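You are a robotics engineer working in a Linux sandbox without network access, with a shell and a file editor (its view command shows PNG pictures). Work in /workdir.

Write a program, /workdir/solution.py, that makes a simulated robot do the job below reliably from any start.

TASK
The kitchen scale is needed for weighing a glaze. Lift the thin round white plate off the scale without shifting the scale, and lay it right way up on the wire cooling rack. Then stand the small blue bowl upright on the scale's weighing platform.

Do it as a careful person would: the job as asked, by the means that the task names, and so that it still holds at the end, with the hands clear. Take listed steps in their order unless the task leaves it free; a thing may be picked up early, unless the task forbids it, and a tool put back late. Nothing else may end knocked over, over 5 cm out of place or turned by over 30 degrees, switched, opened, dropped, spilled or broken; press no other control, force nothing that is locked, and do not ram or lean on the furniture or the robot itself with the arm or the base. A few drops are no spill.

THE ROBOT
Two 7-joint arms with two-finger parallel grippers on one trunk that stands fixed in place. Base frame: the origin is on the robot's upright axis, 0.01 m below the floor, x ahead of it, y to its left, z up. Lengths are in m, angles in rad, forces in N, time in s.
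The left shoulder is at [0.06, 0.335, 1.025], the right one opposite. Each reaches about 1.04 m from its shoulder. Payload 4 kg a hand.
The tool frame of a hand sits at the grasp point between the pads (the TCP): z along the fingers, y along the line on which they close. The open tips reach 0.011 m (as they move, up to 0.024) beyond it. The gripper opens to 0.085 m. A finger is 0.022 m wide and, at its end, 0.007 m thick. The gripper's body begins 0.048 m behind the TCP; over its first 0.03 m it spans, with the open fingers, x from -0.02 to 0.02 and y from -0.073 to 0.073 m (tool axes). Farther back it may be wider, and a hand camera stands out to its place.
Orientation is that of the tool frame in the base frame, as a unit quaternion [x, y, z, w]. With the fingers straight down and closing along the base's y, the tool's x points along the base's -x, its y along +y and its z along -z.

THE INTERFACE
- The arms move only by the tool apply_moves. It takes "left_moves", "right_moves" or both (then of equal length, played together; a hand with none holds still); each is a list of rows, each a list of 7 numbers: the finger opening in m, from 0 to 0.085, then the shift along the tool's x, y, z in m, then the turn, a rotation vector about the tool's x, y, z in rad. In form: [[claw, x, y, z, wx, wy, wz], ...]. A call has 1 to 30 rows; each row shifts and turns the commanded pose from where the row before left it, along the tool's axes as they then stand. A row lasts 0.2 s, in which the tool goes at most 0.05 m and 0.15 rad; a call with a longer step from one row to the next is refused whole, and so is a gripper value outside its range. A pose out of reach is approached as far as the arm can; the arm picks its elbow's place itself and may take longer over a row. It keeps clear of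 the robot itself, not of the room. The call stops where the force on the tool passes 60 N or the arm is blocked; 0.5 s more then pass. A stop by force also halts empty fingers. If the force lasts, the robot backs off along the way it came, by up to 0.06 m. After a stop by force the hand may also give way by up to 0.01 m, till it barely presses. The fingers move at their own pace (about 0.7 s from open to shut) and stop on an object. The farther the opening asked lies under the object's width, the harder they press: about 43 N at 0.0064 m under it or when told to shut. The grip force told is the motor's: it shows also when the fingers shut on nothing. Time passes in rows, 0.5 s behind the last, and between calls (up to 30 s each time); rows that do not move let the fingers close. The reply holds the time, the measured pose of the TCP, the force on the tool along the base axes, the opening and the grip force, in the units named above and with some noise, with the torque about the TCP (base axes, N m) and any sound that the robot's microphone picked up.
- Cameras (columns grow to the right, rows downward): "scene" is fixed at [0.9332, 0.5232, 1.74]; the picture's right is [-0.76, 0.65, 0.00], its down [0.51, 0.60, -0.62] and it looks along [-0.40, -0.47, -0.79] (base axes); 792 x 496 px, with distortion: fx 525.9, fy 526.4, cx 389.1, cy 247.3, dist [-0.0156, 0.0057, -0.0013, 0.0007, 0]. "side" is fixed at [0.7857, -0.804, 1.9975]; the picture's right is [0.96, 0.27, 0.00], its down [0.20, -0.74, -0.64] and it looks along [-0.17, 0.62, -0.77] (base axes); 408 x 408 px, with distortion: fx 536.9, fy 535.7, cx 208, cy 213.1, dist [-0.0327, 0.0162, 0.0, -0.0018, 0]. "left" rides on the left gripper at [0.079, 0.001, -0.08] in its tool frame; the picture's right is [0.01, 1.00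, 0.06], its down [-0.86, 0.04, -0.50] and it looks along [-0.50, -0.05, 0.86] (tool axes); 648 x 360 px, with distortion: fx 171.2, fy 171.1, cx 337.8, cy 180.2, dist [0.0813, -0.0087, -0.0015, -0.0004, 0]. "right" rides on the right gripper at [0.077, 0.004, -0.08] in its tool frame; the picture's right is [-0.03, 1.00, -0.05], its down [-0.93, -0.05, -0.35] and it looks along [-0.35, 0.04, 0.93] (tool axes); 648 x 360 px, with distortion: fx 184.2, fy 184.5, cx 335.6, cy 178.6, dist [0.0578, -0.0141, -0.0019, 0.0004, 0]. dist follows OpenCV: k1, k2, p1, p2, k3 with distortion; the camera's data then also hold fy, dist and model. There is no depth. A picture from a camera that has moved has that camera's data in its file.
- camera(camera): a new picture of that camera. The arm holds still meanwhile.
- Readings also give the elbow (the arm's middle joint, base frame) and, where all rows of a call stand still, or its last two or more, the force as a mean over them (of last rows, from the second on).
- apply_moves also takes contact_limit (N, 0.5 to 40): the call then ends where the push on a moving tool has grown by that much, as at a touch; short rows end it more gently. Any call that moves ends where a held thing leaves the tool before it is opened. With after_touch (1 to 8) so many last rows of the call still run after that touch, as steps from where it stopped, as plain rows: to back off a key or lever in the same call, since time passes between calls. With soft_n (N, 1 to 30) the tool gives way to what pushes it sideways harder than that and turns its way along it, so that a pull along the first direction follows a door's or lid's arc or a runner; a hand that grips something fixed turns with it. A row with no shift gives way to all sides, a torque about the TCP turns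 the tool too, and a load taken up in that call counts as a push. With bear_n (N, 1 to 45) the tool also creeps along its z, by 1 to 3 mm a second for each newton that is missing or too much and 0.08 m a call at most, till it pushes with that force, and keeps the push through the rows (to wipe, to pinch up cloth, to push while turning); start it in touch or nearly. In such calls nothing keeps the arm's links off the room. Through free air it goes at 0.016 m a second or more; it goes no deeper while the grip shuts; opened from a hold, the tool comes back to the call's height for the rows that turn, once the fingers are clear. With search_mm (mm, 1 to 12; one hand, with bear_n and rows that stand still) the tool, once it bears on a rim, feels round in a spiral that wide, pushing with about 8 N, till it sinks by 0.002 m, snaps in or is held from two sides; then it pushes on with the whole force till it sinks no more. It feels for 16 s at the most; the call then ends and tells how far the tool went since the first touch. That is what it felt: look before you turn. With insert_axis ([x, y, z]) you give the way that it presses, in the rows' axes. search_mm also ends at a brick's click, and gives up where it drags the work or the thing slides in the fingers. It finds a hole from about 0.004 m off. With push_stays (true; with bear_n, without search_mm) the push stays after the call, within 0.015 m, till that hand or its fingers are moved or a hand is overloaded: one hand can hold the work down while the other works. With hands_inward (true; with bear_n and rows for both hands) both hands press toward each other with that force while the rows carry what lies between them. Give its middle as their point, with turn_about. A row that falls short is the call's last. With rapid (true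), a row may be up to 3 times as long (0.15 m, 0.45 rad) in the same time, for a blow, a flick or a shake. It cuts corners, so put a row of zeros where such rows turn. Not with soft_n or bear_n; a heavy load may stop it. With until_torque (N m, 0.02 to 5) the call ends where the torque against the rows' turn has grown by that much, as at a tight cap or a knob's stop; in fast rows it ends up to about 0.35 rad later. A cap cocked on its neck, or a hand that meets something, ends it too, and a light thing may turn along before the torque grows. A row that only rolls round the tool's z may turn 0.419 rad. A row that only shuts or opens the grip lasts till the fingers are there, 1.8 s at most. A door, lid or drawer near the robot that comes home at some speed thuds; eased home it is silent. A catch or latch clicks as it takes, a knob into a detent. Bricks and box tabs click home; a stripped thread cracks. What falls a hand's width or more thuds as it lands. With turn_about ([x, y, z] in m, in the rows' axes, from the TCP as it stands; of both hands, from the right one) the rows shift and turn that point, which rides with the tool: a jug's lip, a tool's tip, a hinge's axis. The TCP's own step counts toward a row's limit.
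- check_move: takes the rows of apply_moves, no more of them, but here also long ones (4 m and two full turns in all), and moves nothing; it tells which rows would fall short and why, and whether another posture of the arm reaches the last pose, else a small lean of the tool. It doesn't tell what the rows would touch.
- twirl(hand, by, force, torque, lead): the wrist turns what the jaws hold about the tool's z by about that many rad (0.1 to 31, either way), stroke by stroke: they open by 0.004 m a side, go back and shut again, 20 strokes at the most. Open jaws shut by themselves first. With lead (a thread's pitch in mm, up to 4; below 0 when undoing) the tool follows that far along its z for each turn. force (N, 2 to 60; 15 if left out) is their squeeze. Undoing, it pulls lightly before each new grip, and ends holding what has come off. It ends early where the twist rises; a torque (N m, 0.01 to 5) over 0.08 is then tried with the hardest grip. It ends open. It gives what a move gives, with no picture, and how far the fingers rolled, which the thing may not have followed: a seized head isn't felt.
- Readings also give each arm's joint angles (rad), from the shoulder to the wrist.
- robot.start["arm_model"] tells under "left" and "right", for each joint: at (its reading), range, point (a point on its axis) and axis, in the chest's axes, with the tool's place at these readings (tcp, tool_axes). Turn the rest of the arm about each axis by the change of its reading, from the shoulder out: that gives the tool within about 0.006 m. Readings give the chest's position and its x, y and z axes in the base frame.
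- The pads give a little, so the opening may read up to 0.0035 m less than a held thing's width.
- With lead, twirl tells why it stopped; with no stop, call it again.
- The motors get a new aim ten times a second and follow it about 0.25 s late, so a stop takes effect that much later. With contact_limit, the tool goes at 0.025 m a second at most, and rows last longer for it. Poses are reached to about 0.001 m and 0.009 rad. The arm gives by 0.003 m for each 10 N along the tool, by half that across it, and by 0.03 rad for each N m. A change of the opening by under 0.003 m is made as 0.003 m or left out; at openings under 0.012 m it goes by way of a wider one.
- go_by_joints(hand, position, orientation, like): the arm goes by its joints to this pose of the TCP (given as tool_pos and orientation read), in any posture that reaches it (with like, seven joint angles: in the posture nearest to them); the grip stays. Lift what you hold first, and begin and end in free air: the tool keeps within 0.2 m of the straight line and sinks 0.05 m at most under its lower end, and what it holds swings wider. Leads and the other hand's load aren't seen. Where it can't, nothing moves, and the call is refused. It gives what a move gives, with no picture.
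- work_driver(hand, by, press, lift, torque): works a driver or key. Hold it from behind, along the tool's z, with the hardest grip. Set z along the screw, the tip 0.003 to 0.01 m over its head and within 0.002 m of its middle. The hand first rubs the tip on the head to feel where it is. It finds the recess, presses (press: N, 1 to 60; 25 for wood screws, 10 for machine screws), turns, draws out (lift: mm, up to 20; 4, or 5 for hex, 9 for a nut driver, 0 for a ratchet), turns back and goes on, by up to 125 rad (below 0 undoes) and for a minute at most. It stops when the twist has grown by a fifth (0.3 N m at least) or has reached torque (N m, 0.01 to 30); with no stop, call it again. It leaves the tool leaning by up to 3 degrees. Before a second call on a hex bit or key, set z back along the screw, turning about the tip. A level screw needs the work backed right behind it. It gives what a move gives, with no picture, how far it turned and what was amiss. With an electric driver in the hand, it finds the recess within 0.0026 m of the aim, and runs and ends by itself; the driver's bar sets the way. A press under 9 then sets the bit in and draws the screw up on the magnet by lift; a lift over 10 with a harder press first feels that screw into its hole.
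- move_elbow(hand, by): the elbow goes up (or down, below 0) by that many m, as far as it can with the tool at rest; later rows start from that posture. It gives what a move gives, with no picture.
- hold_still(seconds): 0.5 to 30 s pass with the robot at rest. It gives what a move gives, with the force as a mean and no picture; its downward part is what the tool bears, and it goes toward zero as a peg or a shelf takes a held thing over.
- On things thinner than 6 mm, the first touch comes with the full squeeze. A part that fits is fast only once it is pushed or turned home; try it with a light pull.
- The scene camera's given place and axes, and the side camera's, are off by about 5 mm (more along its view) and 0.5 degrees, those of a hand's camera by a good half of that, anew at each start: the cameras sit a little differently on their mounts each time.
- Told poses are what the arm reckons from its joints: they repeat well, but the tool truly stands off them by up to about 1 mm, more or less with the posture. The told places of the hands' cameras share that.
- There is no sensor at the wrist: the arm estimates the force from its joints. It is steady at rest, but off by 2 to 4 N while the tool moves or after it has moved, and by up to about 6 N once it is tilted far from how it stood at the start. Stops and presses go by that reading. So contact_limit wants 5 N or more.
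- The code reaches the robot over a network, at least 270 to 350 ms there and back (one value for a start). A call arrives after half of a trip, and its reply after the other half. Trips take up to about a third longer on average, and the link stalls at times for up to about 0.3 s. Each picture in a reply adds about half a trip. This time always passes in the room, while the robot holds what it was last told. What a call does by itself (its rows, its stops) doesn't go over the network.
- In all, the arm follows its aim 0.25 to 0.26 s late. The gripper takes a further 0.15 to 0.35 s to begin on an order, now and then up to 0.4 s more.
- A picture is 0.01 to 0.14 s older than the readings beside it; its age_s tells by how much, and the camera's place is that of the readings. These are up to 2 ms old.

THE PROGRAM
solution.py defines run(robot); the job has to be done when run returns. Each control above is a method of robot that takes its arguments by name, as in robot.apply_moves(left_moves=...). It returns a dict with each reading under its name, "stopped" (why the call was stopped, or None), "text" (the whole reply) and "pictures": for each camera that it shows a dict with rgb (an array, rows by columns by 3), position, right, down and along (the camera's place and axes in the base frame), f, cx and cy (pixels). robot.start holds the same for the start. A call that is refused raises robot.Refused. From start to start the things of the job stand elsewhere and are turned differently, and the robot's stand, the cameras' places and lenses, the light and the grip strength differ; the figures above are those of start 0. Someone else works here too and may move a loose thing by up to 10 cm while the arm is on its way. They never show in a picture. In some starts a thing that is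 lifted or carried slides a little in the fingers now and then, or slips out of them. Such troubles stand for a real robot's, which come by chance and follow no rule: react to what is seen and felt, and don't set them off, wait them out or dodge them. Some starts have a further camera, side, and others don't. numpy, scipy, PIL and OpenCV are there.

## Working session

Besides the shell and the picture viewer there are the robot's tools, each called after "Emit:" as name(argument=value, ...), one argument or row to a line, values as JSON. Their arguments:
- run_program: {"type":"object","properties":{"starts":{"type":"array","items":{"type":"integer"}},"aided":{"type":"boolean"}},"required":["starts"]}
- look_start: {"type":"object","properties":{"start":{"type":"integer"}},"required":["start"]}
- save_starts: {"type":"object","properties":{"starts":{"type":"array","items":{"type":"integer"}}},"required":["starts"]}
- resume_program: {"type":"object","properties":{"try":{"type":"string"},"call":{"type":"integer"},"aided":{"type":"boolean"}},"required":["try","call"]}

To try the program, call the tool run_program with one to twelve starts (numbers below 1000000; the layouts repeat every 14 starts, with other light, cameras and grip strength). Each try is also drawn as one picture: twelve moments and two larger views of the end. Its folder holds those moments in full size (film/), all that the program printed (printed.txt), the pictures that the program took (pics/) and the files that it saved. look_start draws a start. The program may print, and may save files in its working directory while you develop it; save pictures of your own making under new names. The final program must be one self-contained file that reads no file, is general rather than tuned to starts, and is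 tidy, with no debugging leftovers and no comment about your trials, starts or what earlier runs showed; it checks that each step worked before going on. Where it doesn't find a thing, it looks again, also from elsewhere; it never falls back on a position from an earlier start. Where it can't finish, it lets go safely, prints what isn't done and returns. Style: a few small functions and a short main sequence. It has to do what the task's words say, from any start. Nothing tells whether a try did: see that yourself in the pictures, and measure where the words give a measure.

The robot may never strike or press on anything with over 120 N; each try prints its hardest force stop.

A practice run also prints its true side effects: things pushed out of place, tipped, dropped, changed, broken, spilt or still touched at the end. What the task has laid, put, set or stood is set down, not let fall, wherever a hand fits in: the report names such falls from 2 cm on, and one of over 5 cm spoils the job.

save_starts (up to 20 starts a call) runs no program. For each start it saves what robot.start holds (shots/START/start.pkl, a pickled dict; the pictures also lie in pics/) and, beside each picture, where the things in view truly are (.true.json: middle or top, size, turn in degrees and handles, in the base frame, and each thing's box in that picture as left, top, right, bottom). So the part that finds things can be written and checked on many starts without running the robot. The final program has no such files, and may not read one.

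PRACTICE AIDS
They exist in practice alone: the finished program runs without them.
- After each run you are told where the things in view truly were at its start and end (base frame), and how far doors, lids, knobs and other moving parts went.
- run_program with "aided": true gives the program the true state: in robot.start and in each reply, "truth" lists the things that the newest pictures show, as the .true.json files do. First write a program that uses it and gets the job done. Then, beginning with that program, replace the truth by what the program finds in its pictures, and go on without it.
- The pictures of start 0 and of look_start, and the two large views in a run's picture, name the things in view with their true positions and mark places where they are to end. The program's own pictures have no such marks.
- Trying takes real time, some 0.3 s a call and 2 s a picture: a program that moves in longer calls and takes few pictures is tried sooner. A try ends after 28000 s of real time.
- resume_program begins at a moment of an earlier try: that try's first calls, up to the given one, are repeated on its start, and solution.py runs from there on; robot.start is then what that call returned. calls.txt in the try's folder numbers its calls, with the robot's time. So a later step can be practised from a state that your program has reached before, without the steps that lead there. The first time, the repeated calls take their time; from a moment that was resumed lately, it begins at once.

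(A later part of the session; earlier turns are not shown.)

Emit:
run_program(
  starts=[12,2,4,6,9,10,11,3],
  aided=true,
)

```text
start 12: the program ran to its end; ended at 39 s after 21 calls; force stops 0; side effects: none; picture: runs/009_start12/film.png
truly, at the start (base frame, m): side plate middle [0.685, 0.088, 0.931], turned -160.0 degrees; cooling rack top [0.743, -0.262, 0.921], turned -2.0 degrees; small bowl middle [0.518, 0.341, 0.94], turned 22.0 degrees; kitchen scale pan top [0.685, 0.088, 0.921], turned -160.0 degrees; kitchen scale tare button middle [0.598, 0.167, 0.922], slid to -0.0 (shut 0.0, open 0.002); kitchen scale middle [0.679, 0.105, 0.912], turned -160.0 degrees
truly, at the end (base frame, m): side plate middle [0.685, 0.088, 0.931], turned -160.0 degrees; cooling rack top [0.743, -0.262, 0.921], turned -2.0 degrees; small bowl middle [0.518, 0.341, 0.94], turned 22.0 degrees; kitchen scale pan top [0.685, 0.088, 0.921], turned -160.0 degrees; kitchen scale tare button middle [0.598, 0.167, 0.922], slid to -0.0 (shut 0.0, open 0.002); kitchen scale middle [0.679, 0.105, 0.912], turned -160.0 degrees; cooling rack middle [0.743, -0.262, 0.912], turned -2.0 degrees
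truly, parts that move: kitchen scale tare button slides from 0 (shut) to 2 (open) mm: -0 at the start, -0 to -0 on the way, -0 at the end

start 2: the program ran to its end; ended at 43 s after 21 calls; force stops 0; side effects: none; picture: runs/009_start2/film.png
truly, at the start (base frame, m): side plate middle [0.68, 0.015, 0.93], turned -175.0 degrees; cooling rack top [0.739, -0.25, 0.921], turned -163.0 degrees; small bowl middle [0.636, 0.375, 0.939], turned 102.0 degrees; kitchen scale pan top [0.68, 0.015, 0.92], turned -175.0 degrees; kitchen scale tare button middle [0.615, 0.113, 0.921], slid to -0.0 (shut 0.0, open 0.002); kitchen scale middle [0.678, 0.033, 0.911], turned -175.0 degrees; cooling rack middle [0.739, -0.25, 0.912], turned -163.0 degrees; whisk middle [0.761, 0.301, 0.929], turned -124.0 degrees
truly, at the end (base frame, m): side plate middle [0.68, 0.015, 0.93], turned -175.0 degrees; cooling rack top [0.739, -0.25, 0.921], turned -163.0 degrees; small bowl middle [0.636, 0.375, 0.939], turned 102.0 degrees; kitchen scale pan top [0.68, 0.015, 0.92], turned -175.0 degrees; kitchen scale tare button middle [0.615, 0.113, 0.921], slid to -0.0 (shut 0.0, open 0.002); kitchen scale middle [0.678, 0.033, 0.911], turned -175.0 degrees; cooling rack middle [0.739, -0.25, 0.912], turned -163.0 degrees; whisk middle [0.761, 0.301, 0.929], turned -124.0 degrees; measuring jug middle [0.904, 0.264, 0.975], turned -87.0 degrees
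truly, parts that move: kitchen scale tare button slides from 0 (shut) to 2 (open) mm: -0 at the start, -0 to -0 on the way, -0 at the end

start 4: the program ran to its end; ended at 42 s after 21 calls; force stops 0; side effects: none; picture: runs/009_start4/film.png
truly, at the start (base frame, m): side plate middle [0.684, 0.082, 0.923], turned -170.0 degrees; cooling rack top [0.732, -0.216, 0.914], turned -2.0 degrees; small bowl middle [0.531, 0.475, 0.932], turned 16.0 degrees; kitchen scale pan top [0.684, 0.082, 0.913], turned -170.0 degrees; kitchen scale tare button middle [0.611, 0.174, 0.914], slid to -0.0 (shut 0.0, open 0.002); cooling rack middle [0.732, -0.216, 0.905], turned -2.0 degrees; kitchen scale middle [0.681, 0.1, 0.904], turned -170.0 degrees
truly, at the end (base frame, m): side plate middle [0.684, 0.082, 0.923], turned -170.0 degrees; cooling rack top [0.732, -0.216, 0.914], turned -2.0 degrees; small bowl middle [0.531, 0.475, 0.932], turned 16.0 degrees; kitchen scale pan top [0.684, 0.082, 0.913], turned -170.0 degrees; kitchen scale tare button middle [0.611, 0.174, 0.914], slid to -0.0 (shut 0.0, open 0.002); kitchen scale middle [0.681, 0.1, 0.904], turned -170.0 degrees; cooling rack middle [0.732, -0.216, 0.905], turned -2.0 degrees; whisk middle [0.756, 0.419, 0.922], turned -68.0 degrees
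truly, parts that move: kitchen scale tare button slides from 0 (shut) to 2 (open) mm: -0 at the start, -0 to -0 on the way, -0 at the end

start 6: the program ran to its end; ended at 43 s after 21 calls; force stops 0; side effects: none; picture: runs/009_start6/film.png
truly, at the start (base frame, m): side plate middle [0.632, 0.067, 0.923], turned -160.0 degrees; cooling rack top [0.722, -0.246, 0.914], turned -7.0 degrees; small bowl middle [0.456, 0.459, 0.932], turned 103.0 degrees; kitchen scale pan top [0.632, 0.067, 0.913], turned -160.0 degrees; kitchen scale tare button middle [0.545, 0.145, 0.914], slid to -0.0 (shut 0.0, open 0.002); kitchen scale middle [0.626, 0.084, 0.904], turned -160.0 degrees; cooling rack middle [0.722, -0.246, 0.905], turned -7.0 degrees
truly, at the end (base frame, m): side plate middle [0.632, 0.067, 0.923], turned -160.0 degrees; cooling rack top [0.722, -0.246, 0.914], turned -7.0 degrees; small bowl middle [0.456, 0.459, 0.932], turned 103.0 degrees; kitchen scale pan top [0.632, 0.067, 0.913], turned -160.0 degrees; kitchen scale tare button middle [0.545, 0.145, 0.914], slid to -0.0 (shut 0.0, open 0.002); kitchen scale middle [0.626, 0.084, 0.904], turned -160.0 degrees; cooling rack middle [0.722, -0.246, 0.905], turned -7.0 degrees; whisk middle [0.721, 0.37, 0.922], turned -82.0 degrees
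truly, parts that move: kitchen scale tare button slides from 0 (shut) to 2 (open) mm: -0 at the start, -0 to -0 on the way, -0 at the end

start 9: the program ran to its end; ended at 45 s after 21 calls; force stops 0; side effects: none; picture: runs/009_start9/film.png
truly, at the start (base frame, m): side plate middle [0.649, -0.132, 0.932], turned 166.0 degrees; cooling rack top [0.585, -0.357, 0.922], turned 173.0 degrees; small bowl middle [0.679, 0.297, 0.941], turned -115.0 degrees; kitchen scale pan top [0.649, -0.132, 0.922], turned 166.0 degrees; kitchen scale tare button middle [0.622, -0.017, 0.923], slid to -0.0 (shut 0.0, open 0.002); kitchen scale middle [0.654, -0.114, 0.913], turned 166.0 degrees; cooling rack middle [0.585, -0.357, 0.913], turned 173.0 degrees
truly, at the end (base frame, m): side plate middle [0.649, -0.132, 0.932], turned 166.0 degrees; cooling rack top [0.585, -0.357, 0.922], turned 173.0 degrees; small bowl middle [0.679, 0.297, 0.941], turned -115.0 degrees; kitchen scale pan top [0.649, -0.132, 0.922], turned 166.0 degrees; kitchen scale tare button middle [0.622, -0.017, 0.923], slid to -0.0 (shut 0.0, open 0.002); kitchen scale middle [0.654, -0.114, 0.913], turned 166.0 degrees; cooling rack middle [0.585, -0.357, 0.913], turned 173.0 degrees; measuring jug middle [0.885, 0.042, 0.977], turned -60.0 degrees; whisk middle [0.793, 0.16, 0.931], turned -119.0 degrees
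truly, parts that move: kitchen scale tare button slides from 0 (shut) to 2 (open) mm: -0 at the start, -0 to -0 on the way, -0 at the end

start 10: the program ran to its end; ended at 41 s after 22 calls; force stops 0; side effects: none; picture: runs/009_start10/film.png
truly, at the start (base frame, m): side plate middle [0.789, -0.024, 0.919], turned 175.0 degrees; cooling rack top [0.744, -0.316, 0.909], turned -178.0 degrees; small bowl middle [0.66, 0.28, 0.928], turned 104.0 degrees; kitchen scale pan top [0.789, -0.024, 0.909], turned 175.0 degrees; kitchen scale tare button middle [0.744, 0.085, 0.91], slid to -0.0 (shut 0.0, open 0.002); cooling rack middle [0.744, -0.316, 0.9], turned -178.0 degrees
truly, at the end (base frame, m): side plate middle [0.789, -0.024, 0.919], turned 175.0 degrees; cooling rack top [0.744, -0.316, 0.909], turned -178.0 degrees; small bowl middle [0.66, 0.28, 0.928], turned 104.0 degrees; kitchen scale pan top [0.789, -0.024, 0.909], turned 175.0 degrees; kitchen scale tare button middle [0.744, 0.085, 0.91], slid to -0.0 (shut 0.0, open 0.002); kitchen scale middle [0.791, -0.006, 0.9], turned 175.0 degrees; cooling rack middle [0.744, -0.316, 0.9], turned -178.0 degrees; whisk middle [0.887, 0.262, 0.918], turned -80.0 degrees
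truly, parts that move: kitchen scale tare button slides from 0 (shut) to 2 (open) mm: -0 at the start, -0 to -0 on the way, -0 at the end

start 11: the program ran to its end; ended at 48 s after 21 calls; force stops 0; side effects: none; picture: runs/009_start11/film.png
truly, at the start (base frame, m): side plate middle [0.696, -0.056, 0.92], turned 174.0 degrees; cooling rack top [0.635, -0.282, 0.91], turned 173.0 degrees; small bowl middle [0.644, 0.159, 0.928], turned -180.0 degrees; kitchen scale pan top [0.696, -0.056, 0.91], turned 174.0 degrees; kitchen scale tare button middle [0.653, 0.054, 0.911], slid to -0.0 (shut 0.0, open 0.002); cooling rack middle [0.635, -0.282, 0.901], turned 173.0 degrees; kitchen scale middle [0.698, -0.038, 0.901], turned 174.0 degrees
truly, at the end (base frame, m): side plate middle [0.696, -0.056, 0.92], turned 174.0 degrees; cooling rack top [0.635, -0.282, 0.91], turned 173.0 degrees; small bowl middle [0.644, 0.159, 0.928], turned -180.0 degrees; kitchen scale pan top [0.696, -0.056, 0.91], turned 174.0 degrees; kitchen scale tare button middle [0.653, 0.054, 0.911], slid to -0.0 (shut 0.0, open 0.002); kitchen scale middle [0.698, -0.038, 0.901], turned 174.0 degrees; cooling rack middle [0.635, -0.282, 0.901], turned 173.0 degrees; whisk middle [0.827, 0.24, 0.918], turned -82.0 degrees; flour jar middle [1.004, -0.119, 0.956], turned -60.0 degrees
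truly, parts that move: kitchen scale tare button slides from 0 (shut) to 2 (open) mm: -0 at the start, -0 to -0 on the way, -0 at the end

start 3: the program ran to its end; ended at 41 s after 22 calls; force stops 0; side effects: none; picture: runs/009_start3/film.png
truly, at the start (base frame, m): side plate middle [0.763, 0.055, 0.938], turned 171.0 degrees; cooling rack top [0.755, -0.289, 0.928], turned 154.0 degrees; small bowl middle [0.583, 0.303, 0.946], turned 169.0 degrees; kitchen scale pan top [0.763, 0.055, 0.928], turned 171.0 degrees; kitchen scale tare button middle [0.725, 0.166, 0.929], slid to -0.0 (shut 0.0, open 0.002); cooling rack middle [0.755, -0.29, 0.919], turned 154.0 degrees; kitchen scale middle [0.766, 0.072, 0.919], turned 171.0 degrees
truly, at the end (base frame, m): side plate middle [0.763, 0.055, 0.938], turned 171.0 degrees; cooling rack top [0.755, -0.289, 0.928], turned 154.0 degrees; small bowl middle [0.583, 0.303, 0.946], turned 169.0 degrees; kitchen scale pan top [0.763, 0.055, 0.928], turned 171.0 degrees; kitchen scale tare button middle [0.725, 0.166, 0.929], slid to -0.0 (shut 0.0, open 0.002); kitchen scale middle [0.766, 0.072, 0.919], turned 171.0 degrees; cooling rack middle [0.755, -0.29, 0.919], turned 154.0 degrees; whisk middle [0.916, 0.372, 0.936], turned -139.0 degrees
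truly, parts that move: kitchen scale tare button slides from 0 (shut) to 2 (open) mm: -0 at the start, -0 to -0 on the way, -0 at the end
```

```bash
cd /workdir && cat dev/p1_vision.py
```

```text
"""Move the white plate from the kitchen scale to the cooling rack, then stand the blue bowl on the scale.

The right hand handles the plate and the left hand the bowl; both pinch the rim.
Things are found by fitting their top outlines to the pictures of all cameras.
"""
from dataclasses import dataclass, replace
from itertools import product

import cv2
import numpy as np
from scipy.fft import irfft2, rfft2
from scipy.optimize import least_squares
from scipy.spatial.transform import Rotation as Rot

UP = np.array([0.0, 0.0, 1.0])
SIDES = {"left": 1, "right": -1}

# The top-down map on which things are searched for, and the part of it within reach.
CELL = 0.003
GRID = np.stack(np.meshgrid(0.22 + CELL * np.arange(320), CELL * np.arange(-270, 270), indexing="ij"), -1)
IN_REACH = (abs(GRID[..., 0] - 0.66) < 0.32) & (abs(GRID[..., 1]) < 0.68)


class Trouble(Exception):
    """A step of the job could not be done."""


def at_height(xy, z):
    return np.concatenate([xy, np.full(np.shape(xy)[:-1] + (1,), z)], -1)


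def ahead(heading):
    return np.array([np.cos(heading), np.sin(heading), 0.0])


def ramp(value, low, high):
    return np.clip((value - low) / (high - low), 0, 1)


def sample(image, pixels):
    return cv2.remap(image, pixels.astype(np.float32), None, cv2.INTER_LINEAR)


# ---------------------------------------------------------------- things

@dataclass(frozen=True)
class Kind:
    """The look and nominal size of a thing whose top outline is a rounded rectangle or a circle."""
    name: str
    look: str
    half: tuple
    radius: float
    height: float
    min_score: float

    @property
    def is_round(self):
        return self.radius == max(self.half)

    def distance(self, xy):
        """Signed distance from the outline, negative inside."""
        over = abs(xy) - np.subtract(self.half, self.radius)
        return np.linalg.norm(np.maximum(over, 0), axis=-1) + np.minimum(over.max(-1), 0) - self.radius

    def outline(self):
        angles = np.linspace(0, 2 * np.pi, 120, endpoint=False)
        rays = np.c_[np.cos(angles), np.sin(angles)]
        points = rays * min(self.half)
        for _ in range(8):
            points -= rays * self.distance(points)[:, None]
        return at_height(points, 0.0)


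PLATE = Kind("plate", "pale", (0.1, 0.1), 0.1, 0.02, 0.3)
BOWL = Kind("bowl", "blue", (0.064, 0.064), 0.064, 0.073, 0.3)
SCALE = Kind("scale", "pale", (0.085, 0.11), 0.016, 0.018, 0.3)
RACK = Kind("rack", "wiry", (0.2, 0.13), 0.02, 0.018, 0.3)


@dataclass
class Thing:
    """A thing as seen: the centre of its top outline, its turn, relative size and lean."""
    kind: Kind
    centre: np.ndarray
    yaw: float = 0.0
    size: float = 1.0
    lean: tuple = (0.0, 0.0)
    score: float = 0.0

    @property
    def tilt(self):
        return Rot.from_rotvec([*self.lean, 0])

    @property
    def radius(self):
        return self.kind.radius * self.size

    @property
    def foot(self):
        return self.place(-self.kind.height * UP)

    def place(self, local):
        return self.centre + (self.tilt * Rot.from_rotvec(self.yaw * UP)).apply(np.multiply(local, self.size))

    def distance(self, points):
        """Signed level distance of points from the outline."""
        c, s = np.cos(self.yaw), np.sin(self.yaw)
        return self.size * self.kind.distance((points[..., :2] - self.centre[:2]) @ [[c, -s], [s, c]] / self.size)


# ---------------------------------------------------------------- seeing

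def robot_spheres(readings):
    """Centres and radii of spheres that cover both arms and hands."""
    for side, sign in SIDES.items():
        tcp, turn = np.array(readings[side + "_tool_pos"]), Rot.from_quat(readings[side + "_orientation"])
        pad, elbow = readings[side + "_grip_width"] / 2, readings[side + "_elbow"]
        wrist, palm = tcp + turn.apply([[0, 0, -0.31], [0, 0, -0.09]])
        links = [([0.06, 0.335 * sign, 1.025], elbow, 0.06), (elbow, wrist, 0.055), (wrist, palm, 0.046)]
        for mirror in ([1, 1, 1], [1, -1, 1]):
            finger = np.array([[0, 0.055, -0.075], [0, pad + 0.015, -0.035], [0, pad + 0.004, 0.012]])
            knuckle, joint, tip = tcp + turn.apply(finger * mirror)
            links += [(knuckle, joint, 0.02), (palm, joint, 0.022), (joint, tip, 0.014)]
        for start, end, radius in links:
            for centre in np.linspace(start, end, 10):
                yield centre, radius


class Mount:
    """How far a camera sits off its told place and axes (shift and turn), and how unsure that is."""

    def __init__(self, on_hand):
        self.offset = np.zeros(6)
        self.spread = np.array([0.005, 0.005, 0.009, 0.009, 0.009, 0.009]) * (0.55 if on_hand else 1)


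class View:
    """One picture with its camera, the part that the robot does not hide, and what each pixel looks like."""

    def __init__(self, picture, mount, readings):
        self.mount, self.position = mount, np.array(picture["position"])
        self.axes = np.array([picture["right"], picture["down"], picture["along"]])
        self.focal = np.array([picture["f"], picture.get("fy", picture["f"])])
        self.middle = np.array([picture["cx"], picture["cy"]])
        self.dist = np.array(picture.get("dist", np.zeros(5)), float)
        self.rgb = cv2.GaussianBlur(np.asarray(picture["rgb"], np.float32), (0, 0), 0.6) + 12
        self.free = self.unhidden(readings)
        red, green, blue = np.log(self.rgb).transpose(2, 0, 1)
        self.tones = np.dstack([(green + blue) / 2, 2 * (blue - red)])
        self.looks = self.classify(blue, blue - red)

    def project(self, points, offset=None):
        offset = self.mount.offset if offset is None else offset
        local = (points - self.position) @ self.axes.T
        local = local + offset[:3] + local @ np.cross(offset[3:], np.eye(3))
        depth = np.maximum(local[..., 2], 0.45 * np.hypot(local[..., 0], local[..., 1]) + 1e-9)
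        x, y = local[..., 0] / depth, local[..., 1] / depth
        k1, k2, p1, p2, k3 = self.dist
        r2 = x * x + y * y
        gain = 1 + r2 * (k1 + r2 * (k2 + r2 * k3))
        bent = [x * gain + 2 * p1 * x * y + p2 * (r2 + 2 * x * x), y * gain + 2 * p2 * x * y + p1 * (r2 + 2 * y * y)]
        return np.stack(bent, -1) * self.focal + self.middle + 1e4 * (depth > local[..., 2])[..., None]

    def unhidden(self, readings):
        rows, cols = self.rgb.shape[:2]
        pixels = np.stack(np.meshgrid(np.arange(2.0, cols, 4), np.arange(2.0, rows, 4)), -1)
        flat = cv2.undistortPoints(((pixels - self.middle) / self.focal).reshape(-1, 1, 2), np.eye(3), self.dist)
        rays = at_height(flat.reshape(pixels.shape), 1.0) @ self.axes
        rays /= np.linalg.norm(rays, axis=-1, keepdims=True)
        free = np.ones(rays.shape[:2], np.float32)
        for centre, radius in robot_spheres(readings):
            way = centre - self.position
            free[rays @ way > np.sqrt(max(way @ way - radius ** 2, 0))] = 0
        return cv2.resize(free, (cols, rows))

    def free_of(self, covers):
        """The part of the picture that neither the robot nor these things hide."""
        free = self.free.copy()
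        for thing in covers:
            rim = thing.kind.outline()
            pixels = self.project(thing.place(np.vstack([1.06 * rim, 0.6 * rim - thing.kind.height * UP])))
            if pixels.max() < 5e3:
                cv2.fillConvexPoly(free, cv2.convexHull(pixels.astype(np.int32)), 0)
        return free

    def classify(self, brightness, blueness):
        """How pale, blue and wiry each pixel is, from 0 to 1, against the wooden counter."""
        fine = np.linalg.norm(self.tones - cv2.GaussianBlur(self.tones, (0, 0), 1.5), axis=-1)
        fine = np.log(cv2.GaussianBlur(fine, (0, 0), 1.2) + 0.004)
        pixels = self.project(at_height(GRID[95:240:3, 70:470:3], NOMINAL_COUNTER))
        values = np.dstack([brightness, blueness, fine])
        counter = sample(values, pixels)[sample(self.free, pixels) > 0.99]
        wood = np.percentile(counter if len(counter) > 100 else values.reshape(-1, 3), 25, axis=0)
        return {"pale": ramp(brightness - wood[0], 0.2, 0.45) * ramp(blueness - wood[1], 0.08, 0.22),
                "blue": ramp(blueness, -0.05, 0.15) * ramp(blueness - wood[1], 0.4, 0.6),
                "wiry": ramp(fine - wood[2], 0.5, 1.1)}

    def maps(self, look, height, free):
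        """Top-down maps at a height: what is seen, what has this look, and two for the direction of edges."""
        pixels = self.project(at_height(GRID, height))
        seen = cv2.erode(np.float32(sample(free, pixels) > 0.99), np.ones((3, 3)))
        tones = sample(self.tones, pixels)
        gx, gy = cv2.Sobel(tones, -1, 0, 1) / 8, cv2.Sobel(tones, -1, 1, 0) / 8
        xx, yy, xy = (cv2.GaussianBlur(a[..., 0] + a[..., 1], (0, 0), 0.7) for a in (gx * gx, gy * gy, gx * gy))
        total = xx + yy + 0.03 ** 2
        return seen * np.stack([seen, sample(np.float32(self.looks[look]), pixels), (xx - yy) / total, 2 * xy / total])


NOMINAL_COUNTER = 0.9


def templates(kind, yaw, size):
    """Spectra of an outline's inside, its surroundings, the line itself, and the line's direction."""
    xy = (np.indices((171, 171)).transpose(1, 2, 0) - 85) * CELL
    distance = Thing(kind, np.zeros(3), yaw, size).distance(xy)
    nx, ny = np.gradient(distance, CELL)
    inside, around = distance < 0, (distance > 0) & (distance < 0.03)
    line = np.exp(-0.5 * (distance / 0.002) ** 2)
    inside, around, line = (a / a.sum() for a in (inside * (1 + 3 * (distance > -0.03)), around, line))
    stack = np.zeros((5,) + GRID.shape[:2], np.float32)
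    stack[:, :171, :171] = inside, around, line, line * (nx * nx - ny * ny), line * 2 * nx * ny
    return rfft2(np.roll(stack, -85, (1, 2)))


def evidence(kind, maps, template):
    """For each place on the map: how well the outline matches there in one view, and how much of it is seen."""
    (seen, look, edge_a, edge_b), (inside, around, line, line_a, line_b) = maps, template

    def mean_look(region):
        return irfft2(look * region) / np.maximum(irfft2(seen * region), 0.1)

    share = np.maximum(irfft2(seen * line), 0)
    if kind is RACK:
        return (mean_look(inside) - mean_look(around)) * share, share
    return irfft2(edge_a * line_a + edge_b * line_b) * (0.2 + 0.8 * mean_look(inside)), share


def search(views, kind, heights, sizes, yaws, covers):
    """The pose on the map at which all views together support the outline best."""
    best = Thing(kind, np.zeros(3))
    for height in heights:
        maps = [rfft2(view.maps(kind.look, height, view.free_of(covers))) for view in views]
        for size, yaw in product(sizes, yaws):
            template, total, weight = templates(kind, yaw, size), 0, 0.3
            for view, spectra in zip(views, maps):
                match, share = evidence(kind, spectra, template)
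                slack = 1 if kind is RACK else 3 + 2 * int(view.mount.spread[0] / 0.0024)
                total += 0.7 * cv2.dilate(match, np.ones((slack, slack))) + 0.3 * match
                weight += share
            score = IN_REACH * total / weight
            cell = np.unravel_index(score.argmax(), score.shape)
            if score[cell] > best.score:
                best = Thing(kind, at_height(GRID[cell], height), yaw, size, score=float(score[cell]))
    return best


def edge_points(view, free, pixels, reach):
    """The picture's edges near an outline that may be off by reach pixels: indices, places and normals."""
    normals = (np.roll(pixels, 1, 0) - np.roll(pixels, -1, 0))[:, ::-1] * [1, -1]
    normals /= np.linalg.norm(normals, axis=1, keepdims=True) + 1e-9
    steps = np.arange(-64, 65) / 4
    lines = pixels[:, None] + steps[:, None] * normals[:, None]
    colours = cv2.GaussianBlur(sample(view.rgb, lines), (9, 1), 2)
    strength = np.linalg.norm(np.gradient(colours, 0.25, axis=1) / (colours.mean(1, keepdims=True) + 1), axis=-1)
    clear = cv2.erode(sample(free, lines), np.ones((1, 13))) > 0.99
    shifts = np.array(list(product(range(-reach, reach + 1), repeat=2)))
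    offsets = shifts @ normals.T
    each = np.arange(len(pixels))
    votes = (clear * strength / (strength + 0.08))[each, np.rint(offsets * 4).astype(int) + 64].sum(1)
    nearness = np.exp(-0.5 * ((steps - offsets[votes.argmax()][:, None]) / 1.5) ** 2)
    peaks = strength * nearness * clear * (strength >= cv2.dilate(strength, np.ones((1, 5))))
    good = peaks.max(1) > 0.03
    return each[good], lines[each, peaks.argmax(1)][good], normals[good]


def refine(views, thing, covers=(), may_lean=False, calibrate=False):
    """Fit the outline and the cameras' mounts to the edges in all views; its score is the share that fits."""
    mounts = list(dict.fromkeys(view.mount for view in views))
    prior = np.r_[thing.centre, thing.yaw, 1, thing.lean, np.ravel([mount.offset for mount in mounts])]
    spread = np.r_[[0.05] * 3, 1e-3 if thing.kind.is_round else 0.2, 0.03, [0.15 if may_lean else 1e-3] * 2,
                   np.ravel([mount.spread for mount in mounts])]
    shape, frees = thing.kind.outline(), [view.free_of(covers) for view in views]

    def unpack(x):
        x = prior + x * spread
        fitted = replace(thing, centre=x[:3], yaw=x[3], size=x[4], lean=tuple(x[5:7]))
        return fitted, dict(zip(mounts, x[7:].reshape(-1, 6)))

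    def outlines(x):
        fitted, offsets = unpack(x)
        points = fitted.place(shape)
        return [view.project(points, offsets[view.mount]) for view in views]

    def gaps(x):
        return np.concatenate([((pixels[index] - places) * normals).sum(1)
                               for pixels, (index, places, normals) in zip(outlines(x), edges)])

    def misfit(x):
        gap = gaps(x)
        return np.r_[0.7 * np.sign(gap) * np.sqrt(np.log1p((gap / 0.8) ** 2)), x]

    x = np.zeros(len(prior))
    x[4] = (thing.size - 1) / spread[4]
    for reach in (8, 6, 4, 2, 0):
        edges = [edge_points(view, free, pixels, reach) for view, free, pixels in zip(views, frees, outlines(x))]
        x = least_squares(misfit, x, method="lm", ftol=1e-3).x
    fitted, offsets = unpack(x)
    seen = sum((sample(free, pixels[None]) > 0.99).sum() for free, pixels in zip(frees, outlines(x)))
    if calibrate:
        for mount in mounts:
            mount.offset, mount.spread = offsets[mount], np.array([0.001, 0.001, 0.0015, 0.002, 0.002, 0.002])
    return replace(fitted, score=(abs(gaps(x)) < 1).sum() / max(seen, 80))
```

```bash
cd /workdir && cat dev/lib0.py dev/spy.py dev/data.py dev/exp4.py dev/t3.py; grep -E "REFUSED|SHORT|TEXT" runs/009_*/log.txt | cut -c1-300
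```

```text
import numpy as np, cv2, pickle
from scipy.spatial.transform import Rotation as Rot

def tool_axes(heading, dip, flip=1):
    z = np.array([np.cos(dip)*np.cos(heading), np.cos(dip)*np.sin(heading), -np.sin(dip)])
    x = flip*np.array([np.sin(heading), -np.cos(heading), 0])
    return Rot.from_matrix(np.c_[x, np.cross(z, x), z])

class Arm:
    def __init__(s, robot, side):
        s.robot, s.side = robot, side
        s.take(robot.start); s.claw = min(0.085,max(0,robot.start[side+'_grip_width']))
    def take(s, r):
        s.last = r
        s.p = np.array(r[s.side+'_tool_pos']); s.R = Rot.from_quat(r[s.side+'_orientation'])
    def rows(s, way, claw=None, step=0.04, turn=0.13):
        claw = s.claw if claw is None else claw
        p, R, out = s.p, s.R, []
        for q, Q in way:
            Q = R if Q is None else Q
            w = (R.inv()*Q).as_rotvec(); d = np.asarray(q)-p
            n = max(1, int(np.ceil(max(np.linalg.norm(d)/step, np.linalg.norm(w)/turn))))
            for i in range(n):
                out.append([float(claw), *map(float,R.inv().apply(d/n)), *map(float,w/n)])
                R = R*Rot.from_rotvec(w/n)
            p = np.asarray(q)
        return out
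    def go(s, *way, claw=None, step=0.04, turn=0.13, **kw):
        rows = s.rows(way, claw, step, turn)
        s.claw = rows[-1][0]
        for i in range(0, len(rows), 30):
            r = s.robot.apply_moves(**{s.side+'_moves': rows[i:i+30]}, **kw)
            s.take(r)
            if r['stopped']: break
        if np.linalg.norm(s.p-way[-1][0])>0.004: print("   SHORT", s.p-way[-1][0])
        return r
    def grip(s, claw, n=1):
        s.claw = claw
        r = s.robot.apply_moves(**{s.side+'_moves': [[claw,0,0,0,0,0,0]]*n}); s.take(r); return r
    def say(s, goal):
        r=s.last
        print(s.side, r['clock'], 'p', s.p, 'err', np.round(s.p-goal,4), 'F', r[s.side+'_force'], 'T', r[s.side+'_torque'], 'w', r[s.side+'_grip_width'], r[s.side+'_gripper_force'], 'q', r[s.side+'_joint angles'], r['stopped'], list(r['pictures']))
    def check(s, *way):
        return s.robot.check_move(**{s.side+'_moves': s.rows(way, None, 0.3, 0.5)})

def thing(r, name):
    t = r['truth']
    t = t['things'] if isinstance(t, dict) else t
    for a in t:
        if a['name']==name and ('centre' in a or name.endswith('pan')): return a

_log = None
def print(*a):
    global _log
    _log = _log or open('log.txt', 'w')
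    _log.write(' '.join(map(str, a))+'\n'); _log.flush()

class Spy:
    """Development wrapper: logs calls and true changes, saves pictures with readings and truth."""
    def __init__(s, robot):
        import pickle
        s.r = robot; s.start = robot.start; s.Refused = robot.Refused
        s.truth = {}; s.now = {}; s.n = 0; s.read = robot.start
        s.note('start', {}, robot.start)
    def note(s, name, kw, r):
        import pickle
        if 'left_tool_pos' in r: s.read = r
        for side in ('left', 'right'):
            if side+'_moves' in kw and name == 'apply_moves' or kw.get('hand') == side:
                print(f"#{s.n} {side[0]} t={r['clock']} p={r[side+'_tool_pos']} F={r[side+'_force']} w={r[side+'_grip_width']} q={[round(a,1) for a in r[side+'_joint angles']]}", (r['stopped'] or '').replace("the force on the tool changed by as much as was asked; the commanded pose now lies on the row's line, as far along as the tool got", 'TOUCH'))
        known = ('stopped','clock','left','right','chest','taken','every row')
        extra = [l for l in r['text'].split('\n') if not l.startswith(known) or 'short' in l]
        if extra: print('   TEXT', extra)
        for t in r.get('truth', []):
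            if 'centre' not in t: continue
            s.now[t['name']] = t
            now = t['centre']+[t.get('yaw', 0), t.get('tilt', 0)]
            old = s.truth.get(t['name'])
            if old and 'button' not in t['name']:
                was = old['centre']+[old.get('yaw', 0), old.get('tilt', 0)]
                if max(abs(a-b)/k for a, b, k in zip(now, was, (.0015, .0015, .0015, 1.5, .5))) > 1:
                    print('      true', t['name'], now, t.get('foot_top_z'))
                    s.truth[t['name']] = t
            else: s.truth[t['name']] = t
        if r['pictures']:
            keep = {k: v for k, v in s.read.items() if k not in ('pictures', 'truth', 'text')}
            pics = {c: {k: v for k, v in p.items() if k != 'rgb'} | {'png': cv2.imencode('.png', p['rgb'])[1]} for c, p in r['pictures'].items()}
            pickle.dump({'read': keep, 'pictures': pics, 'truth': r.get('truth')}, open(f'rec_{s.n:03d}.pkl', 'wb'))
    def __getattr__(s, name):
        def call(**kw):
            s.n += 1
            r = getattr(s.r, name)(**kw)
            s.note(name, kw, r)
            return r
        return call
import pickle, glob, cv2, numpy as np, json
def load(path):
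    r=pickle.load(open(path,'rb'))
    for p in r['pictures'].values(): p['rgb']=cv2.imdecode(p.pop('png'),1)
    r['T']={}
    for t in r['truth'] or []: r['T'].setdefault(t['name'],{}).update(t)
    return r
def shot(i):
    s=pickle.load(open(f'shots/{i}/start.pkl','rb')); T={}
    for c in s['pictures']:
        for t in json.load(open(f'shots/{i}/pics/000_{c}.true.json'))['things']: T.setdefault(t['name'],{}).update(t)
    return {'read':s,'pictures':s['pictures'],'T':T}

UP=np.array([0,0,1.])
def wrap(a): return (a+np.pi)%(2*np.pi)-np.pi
def run(robot):
    robot=Spy(robot)
    L, R = Arm(robot,'left'), Arm(robot,'right')
    def top(n): t=robot.now[n]; c=np.array(t['centre']); c[2]+=t['size'][2]/2; return c
    def vp(sign,target,dist,dip=65,lean=0,roll=0):
        Q=Rot.from_rotvec([-sign*np.radians(lean),0,0])*tool_axes(0,np.radians(dip),sign)*Rot.from_rotvec([0,0,sign*np.radians(roll)])
        return target-Q.apply(np.array([0.078,0,-0.08])+dist*np.array([-0.17,0,0.985])),Q
    def fly(A,pose):
        try: A.take(robot.go_by_joints(hand=A.side,position=list(pose[0]),orientation=list(pose[1].as_quat()),like=[0.1,0.7,-0.9,1.7,1.5,1.3,0.0]))
        except robot.Refused as e: print('REFUSED',e); A.go(pose)
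    def snap(*cs):
        for c in cs:
            if c in robot.start['pictures']: robot.camera(camera=c)
    b=top('small bowl'); c=top('side plate')
    fly(L,vp(1,b,0.24,dip=50)); snap('left')
    L.go(vp(1,b,0.26,dip=80,roll=-100)); snap('left')
    L.go(vp(1,b,0.26,dip=80,roll=40)); snap('left')
    h=np.arctan2(b[1]-0.335,b[0]-0.06); u=np.array([np.cos(h),np.sin(h),0])
    L.go((b-0.075*u+0.06*UP,tool_axes(h,np.radians(75))),claw=0.04); snap('left')
    L.go((L.p+0.12*UP,None),vp(1,c,0.55,lean=45),claw=0.085); snap('left')
    fly(R,vp(-1,c,0.29,dip=75,lean=15,roll=50)); snap('right')
    R.go(vp(-1,c,0.29,dip=75,lean=15,roll=-110)); snap('right')
    h=wrap(np.radians(robot.truth['side plate']['yaw']+180)); u=np.array([np.cos(h),np.sin(h),0])
    Q=tool_axes(h,np.radians(26),-1)
    fly(R,(c-0.12*u+0.13*UP,Q)); snap('right')
    R.go((c-0.135*u+0.035*UP,Q),claw=0.022); snap('right','left','scene','side')
import sys,time; sys.path.insert(0,'dev')
from p1_vision import *; from data import *
np.set_printoptions(precision=1,suppress=True,linewidth=200)
def V(rs): return [View(c,p,r['read']) for r in rs for c,p in r['pictures'].items()]
def err(t,T):
    c=np.array(T['centre']); c[2]=T['foot_top_z'][1]
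    return f"{(t.centre-c)*1000} s{t.size:.3f} "+('' if t.kind.is_round else f"y{(np.degrees(t.yaw)-T['yaw']+90)%180-90:.0f} ")+f"({t.score:.2f})"
for i in range(2,14):
    L=lambda n: load(f'runs/005_start{i}/rec_{n:03d}.pkl'); T=shot(i)['T']
    t0=time.time(); vs=V([L(0)])
    p=search(vs,PLATE,np.arange(0.89,0.99,0.012),(0.96,1,1.04),[0],[]); p=refine(vs,p); t1=time.time()
    vs2=V([L(4),L(6)]); p2=refine(vs2+[v for v in vs if v.name not in SIDES],p)
    vs3=[v for v in vs if v.name not in SIDES]+V([L(2),L(4)]); t2=time.time()
    s=search(vs3,SCALE,[p2.foot[2]],[1],np.radians(np.arange(0,180,5)),[p2]); s=refine(vs3,s,[p2]); t3=time.time()
    k=search(vs3,RACK,[p2.foot[2]],[1],np.radians(np.arange(0,180,5)),[p2,s])
    print(i,err(p,T['side plate']),'|',err(p2,T['side plate']),'|',err(s,L(21)['T']['kitchen scale']),'|',err(k,L(2)['T']['cooling rack']),f'{t1-t0:.1f} {t3-t2:.1f}')
runs/009_start10/log.txt:REFUSED it found no way there; nothing moved
runs/009_start10/log.txt:   TEXT ['right hand out of reach, approached as far as the arm can: row 10 (row 10: joint 4 at its end (1 is at the shoulder); short by 0.014 m and 0.017 rad)']
runs/009_start10/log.txt:   SHORT [-0.0127102  -0.00459535 -0.00029574]
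runs/009_start3/log.txt:REFUSED it found no way there; nothing moved
runs/009_start3/log.txt:   TEXT ['right hand out of reach, approached as far as the arm can: row 9 (row 9: joint 4 at its end (1 is at the shoulder); short by 0.032 m and 0.07 rad)']
runs/009_start3/log.txt:   SHORT [-0.0291102  -0.01279535 -0.00399574]
```

```bash
cd /workdir && ls runs/009_start12 runs/009_start10; cat runs/009_start12/log.txt | cut -c1-220; cat runs/009_start10/log.txt | cut -c1-220; nproc
```

```text
runs/009_start10:
calls.txt
film
film.png
log.txt
pics
printed.txt
rec_000.pkl
rec_002.pkl
rec_004.pkl
rec_006.pkl
rec_008.pkl
rec_010.pkl
rec_013.pkl
rec_015.pkl
rec_017.pkl
rec_019.pkl
rec_020.pkl
rec_021.pkl
rec_022.pkl
solution.py

runs/009_start12:
calls.txt
film
film.png
log.txt
pics
printed.txt
rec_000.pkl
rec_002.pkl
rec_004.pkl
rec_006.pkl
rec_008.pkl
rec_010.pkl
rec_012.pkl
rec_014.pkl
rec_016.pkl
rec_018.pkl
rec_019.pkl
rec_020.pkl
rec_021.pkl
solution.py
#1 l t=4.2 p=[0.4169, 0.3784, 1.0963] F=[1.4, -0.7, 0.2] w=0.0851 q=[0.4, -0.4, 0.5, 2.2, 0.3, 0.6, 1.4] 
#3 l t=8.3 p=[0.455, 0.335, 1.1446] F=[0.1, 1.4, 0.5] w=0.0851 q=[0.1, 0.1, 0.1, 1.5, -0.0, 1.4, -0.1] 
#5 l t=13.4 p=[0.5091, 0.3671, 1.1537] F=[0.3, 0.5, 1.0] w=0.0851 q=[-0.1, 0.2, -0.0, 1.3, -0.0, 1.5, 2.4] 
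#7 l t=15.9 p=[0.4424, 0.3389, 1.037] F=[0.6, 0.6, 1.8] w=0.0408 q=[-0.1, 0.0, -0.0, 1.9, -0.0, 0.9, 1.6] 
#9 l t=19.4 p=[0.4913, 0.3743, 1.2474] F=[0.1, -0.7, -0.7] w=0.0851 q=[-0.4, 0.2, 0.3, 1.4, -0.9, 1.7, 2.0] 
#11 r t=23.6 p=[0.6533, 0.0172, 1.1335] F=[1.4, -2.7, 1.1] w=0.0851 q=[0.2, 0.9, -1.3, 0.6, 1.0, 1.6, 1.6] 
#13 r t=29.6 p=[0.6054, 0.0485, 1.1289] F=[1.4, -2.0, 1.8] w=0.0851 q=[0.3, 0.7, -0.9, 0.8, 0.6, 1.4, -1.3] 
#15 r t=35.1 p=[0.5719, 0.0472, 1.0714] F=[2.7, -3.7, 2.2] w=0.0851 q=[0.1, 0.6, -1.0, 1.9, 2.0, 0.9, -0.4] 
#17 r t=37.5 p=[0.5583, 0.0418, 0.9757] F=[1.2, -4.1, 1.4] w=0.0221 q=[0.2, 0.8, -0.9, 2.1, 2.3, 1.1, -0.7] 
#1 l t=5.0 p=[0.5594, 0.3172, 1.0842] F=[2.8, -3.6, 1.7] w=0.0852 q=[-1.0, 0.1, -1.1, 1.9, 0.4, 0.5, 1.2] 
#3 l t=9.1 p=[0.5964, 0.2731, 1.1323] F=[0.7, -1.2, 0.3] w=0.0852 q=[-0.2, 0.5, -0.6, 1.0, 0.3, 1.5, -0.5] 
#5 l t=14.2 p=[0.6511, 0.3071, 1.1414] F=[0.5, -0.8, 0.7] w=0.0852 q=[-0.3, 0.7, -1.0, 0.8, 0.7, 1.7, 1.9] 
#7 l t=16.5 p=[0.5845, 0.2862, 1.0256] F=[2.5, -1.5, 0.0] w=0.0404 q=[-0.5, 0.5, -1.0, 1.5, 0.6, 1.1, 1.1] 
#9 l t=19.9 p=[0.5949, 0.2618, 1.2357] F=[3.0, -2.9, -0.8] w=0.0848 q=[-1.0, 0.6, -1.4, 1.3, -0.1, 1.1, 1.3] 
REFUSED it found no way there; nothing moved
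#12 r t=24.1 p=[0.7443, -0.0993, 1.1213] F=[-0.6, 1.9, -1.3] w=0.0852 q=[0.2, 1.0, -0.7, 0.0, 0.5, 1.8, 2.1] 
   TEXT ['right hand out of reach, approached as far as the arm can: row 10 (row 10: joint 4 at its end (1 is at the shoulder); short by 0.014 m and 0.017 rad)']
   SHORT [-0.0127102  -0.00459535 -0.00029574]
#14 r t=29.8 p=[0.7088, -0.064, 1.117] F=[0.7, 0.7, -0.6] w=0.0852 q=[0.2, 0.8, -0.4, 0.5, 0.2, 1.5, -0.8] 
#16 r t=36.1 p=[0.6692, -0.0134, 1.0592] F=[0.7, 0.5, -0.2] w=0.0852 q=[0.3, 0.7, -0.9, 1.6, 1.8, 1.2, -0.4] 
#18 r t=38.5 p=[0.6545, -0.013, 0.9638] F=[0.6, 1.3, -0.6] w=0.022 q=[0.3, 0.9, -0.8, 1.8, 2.0, 1.3, -0.6] 
2
```

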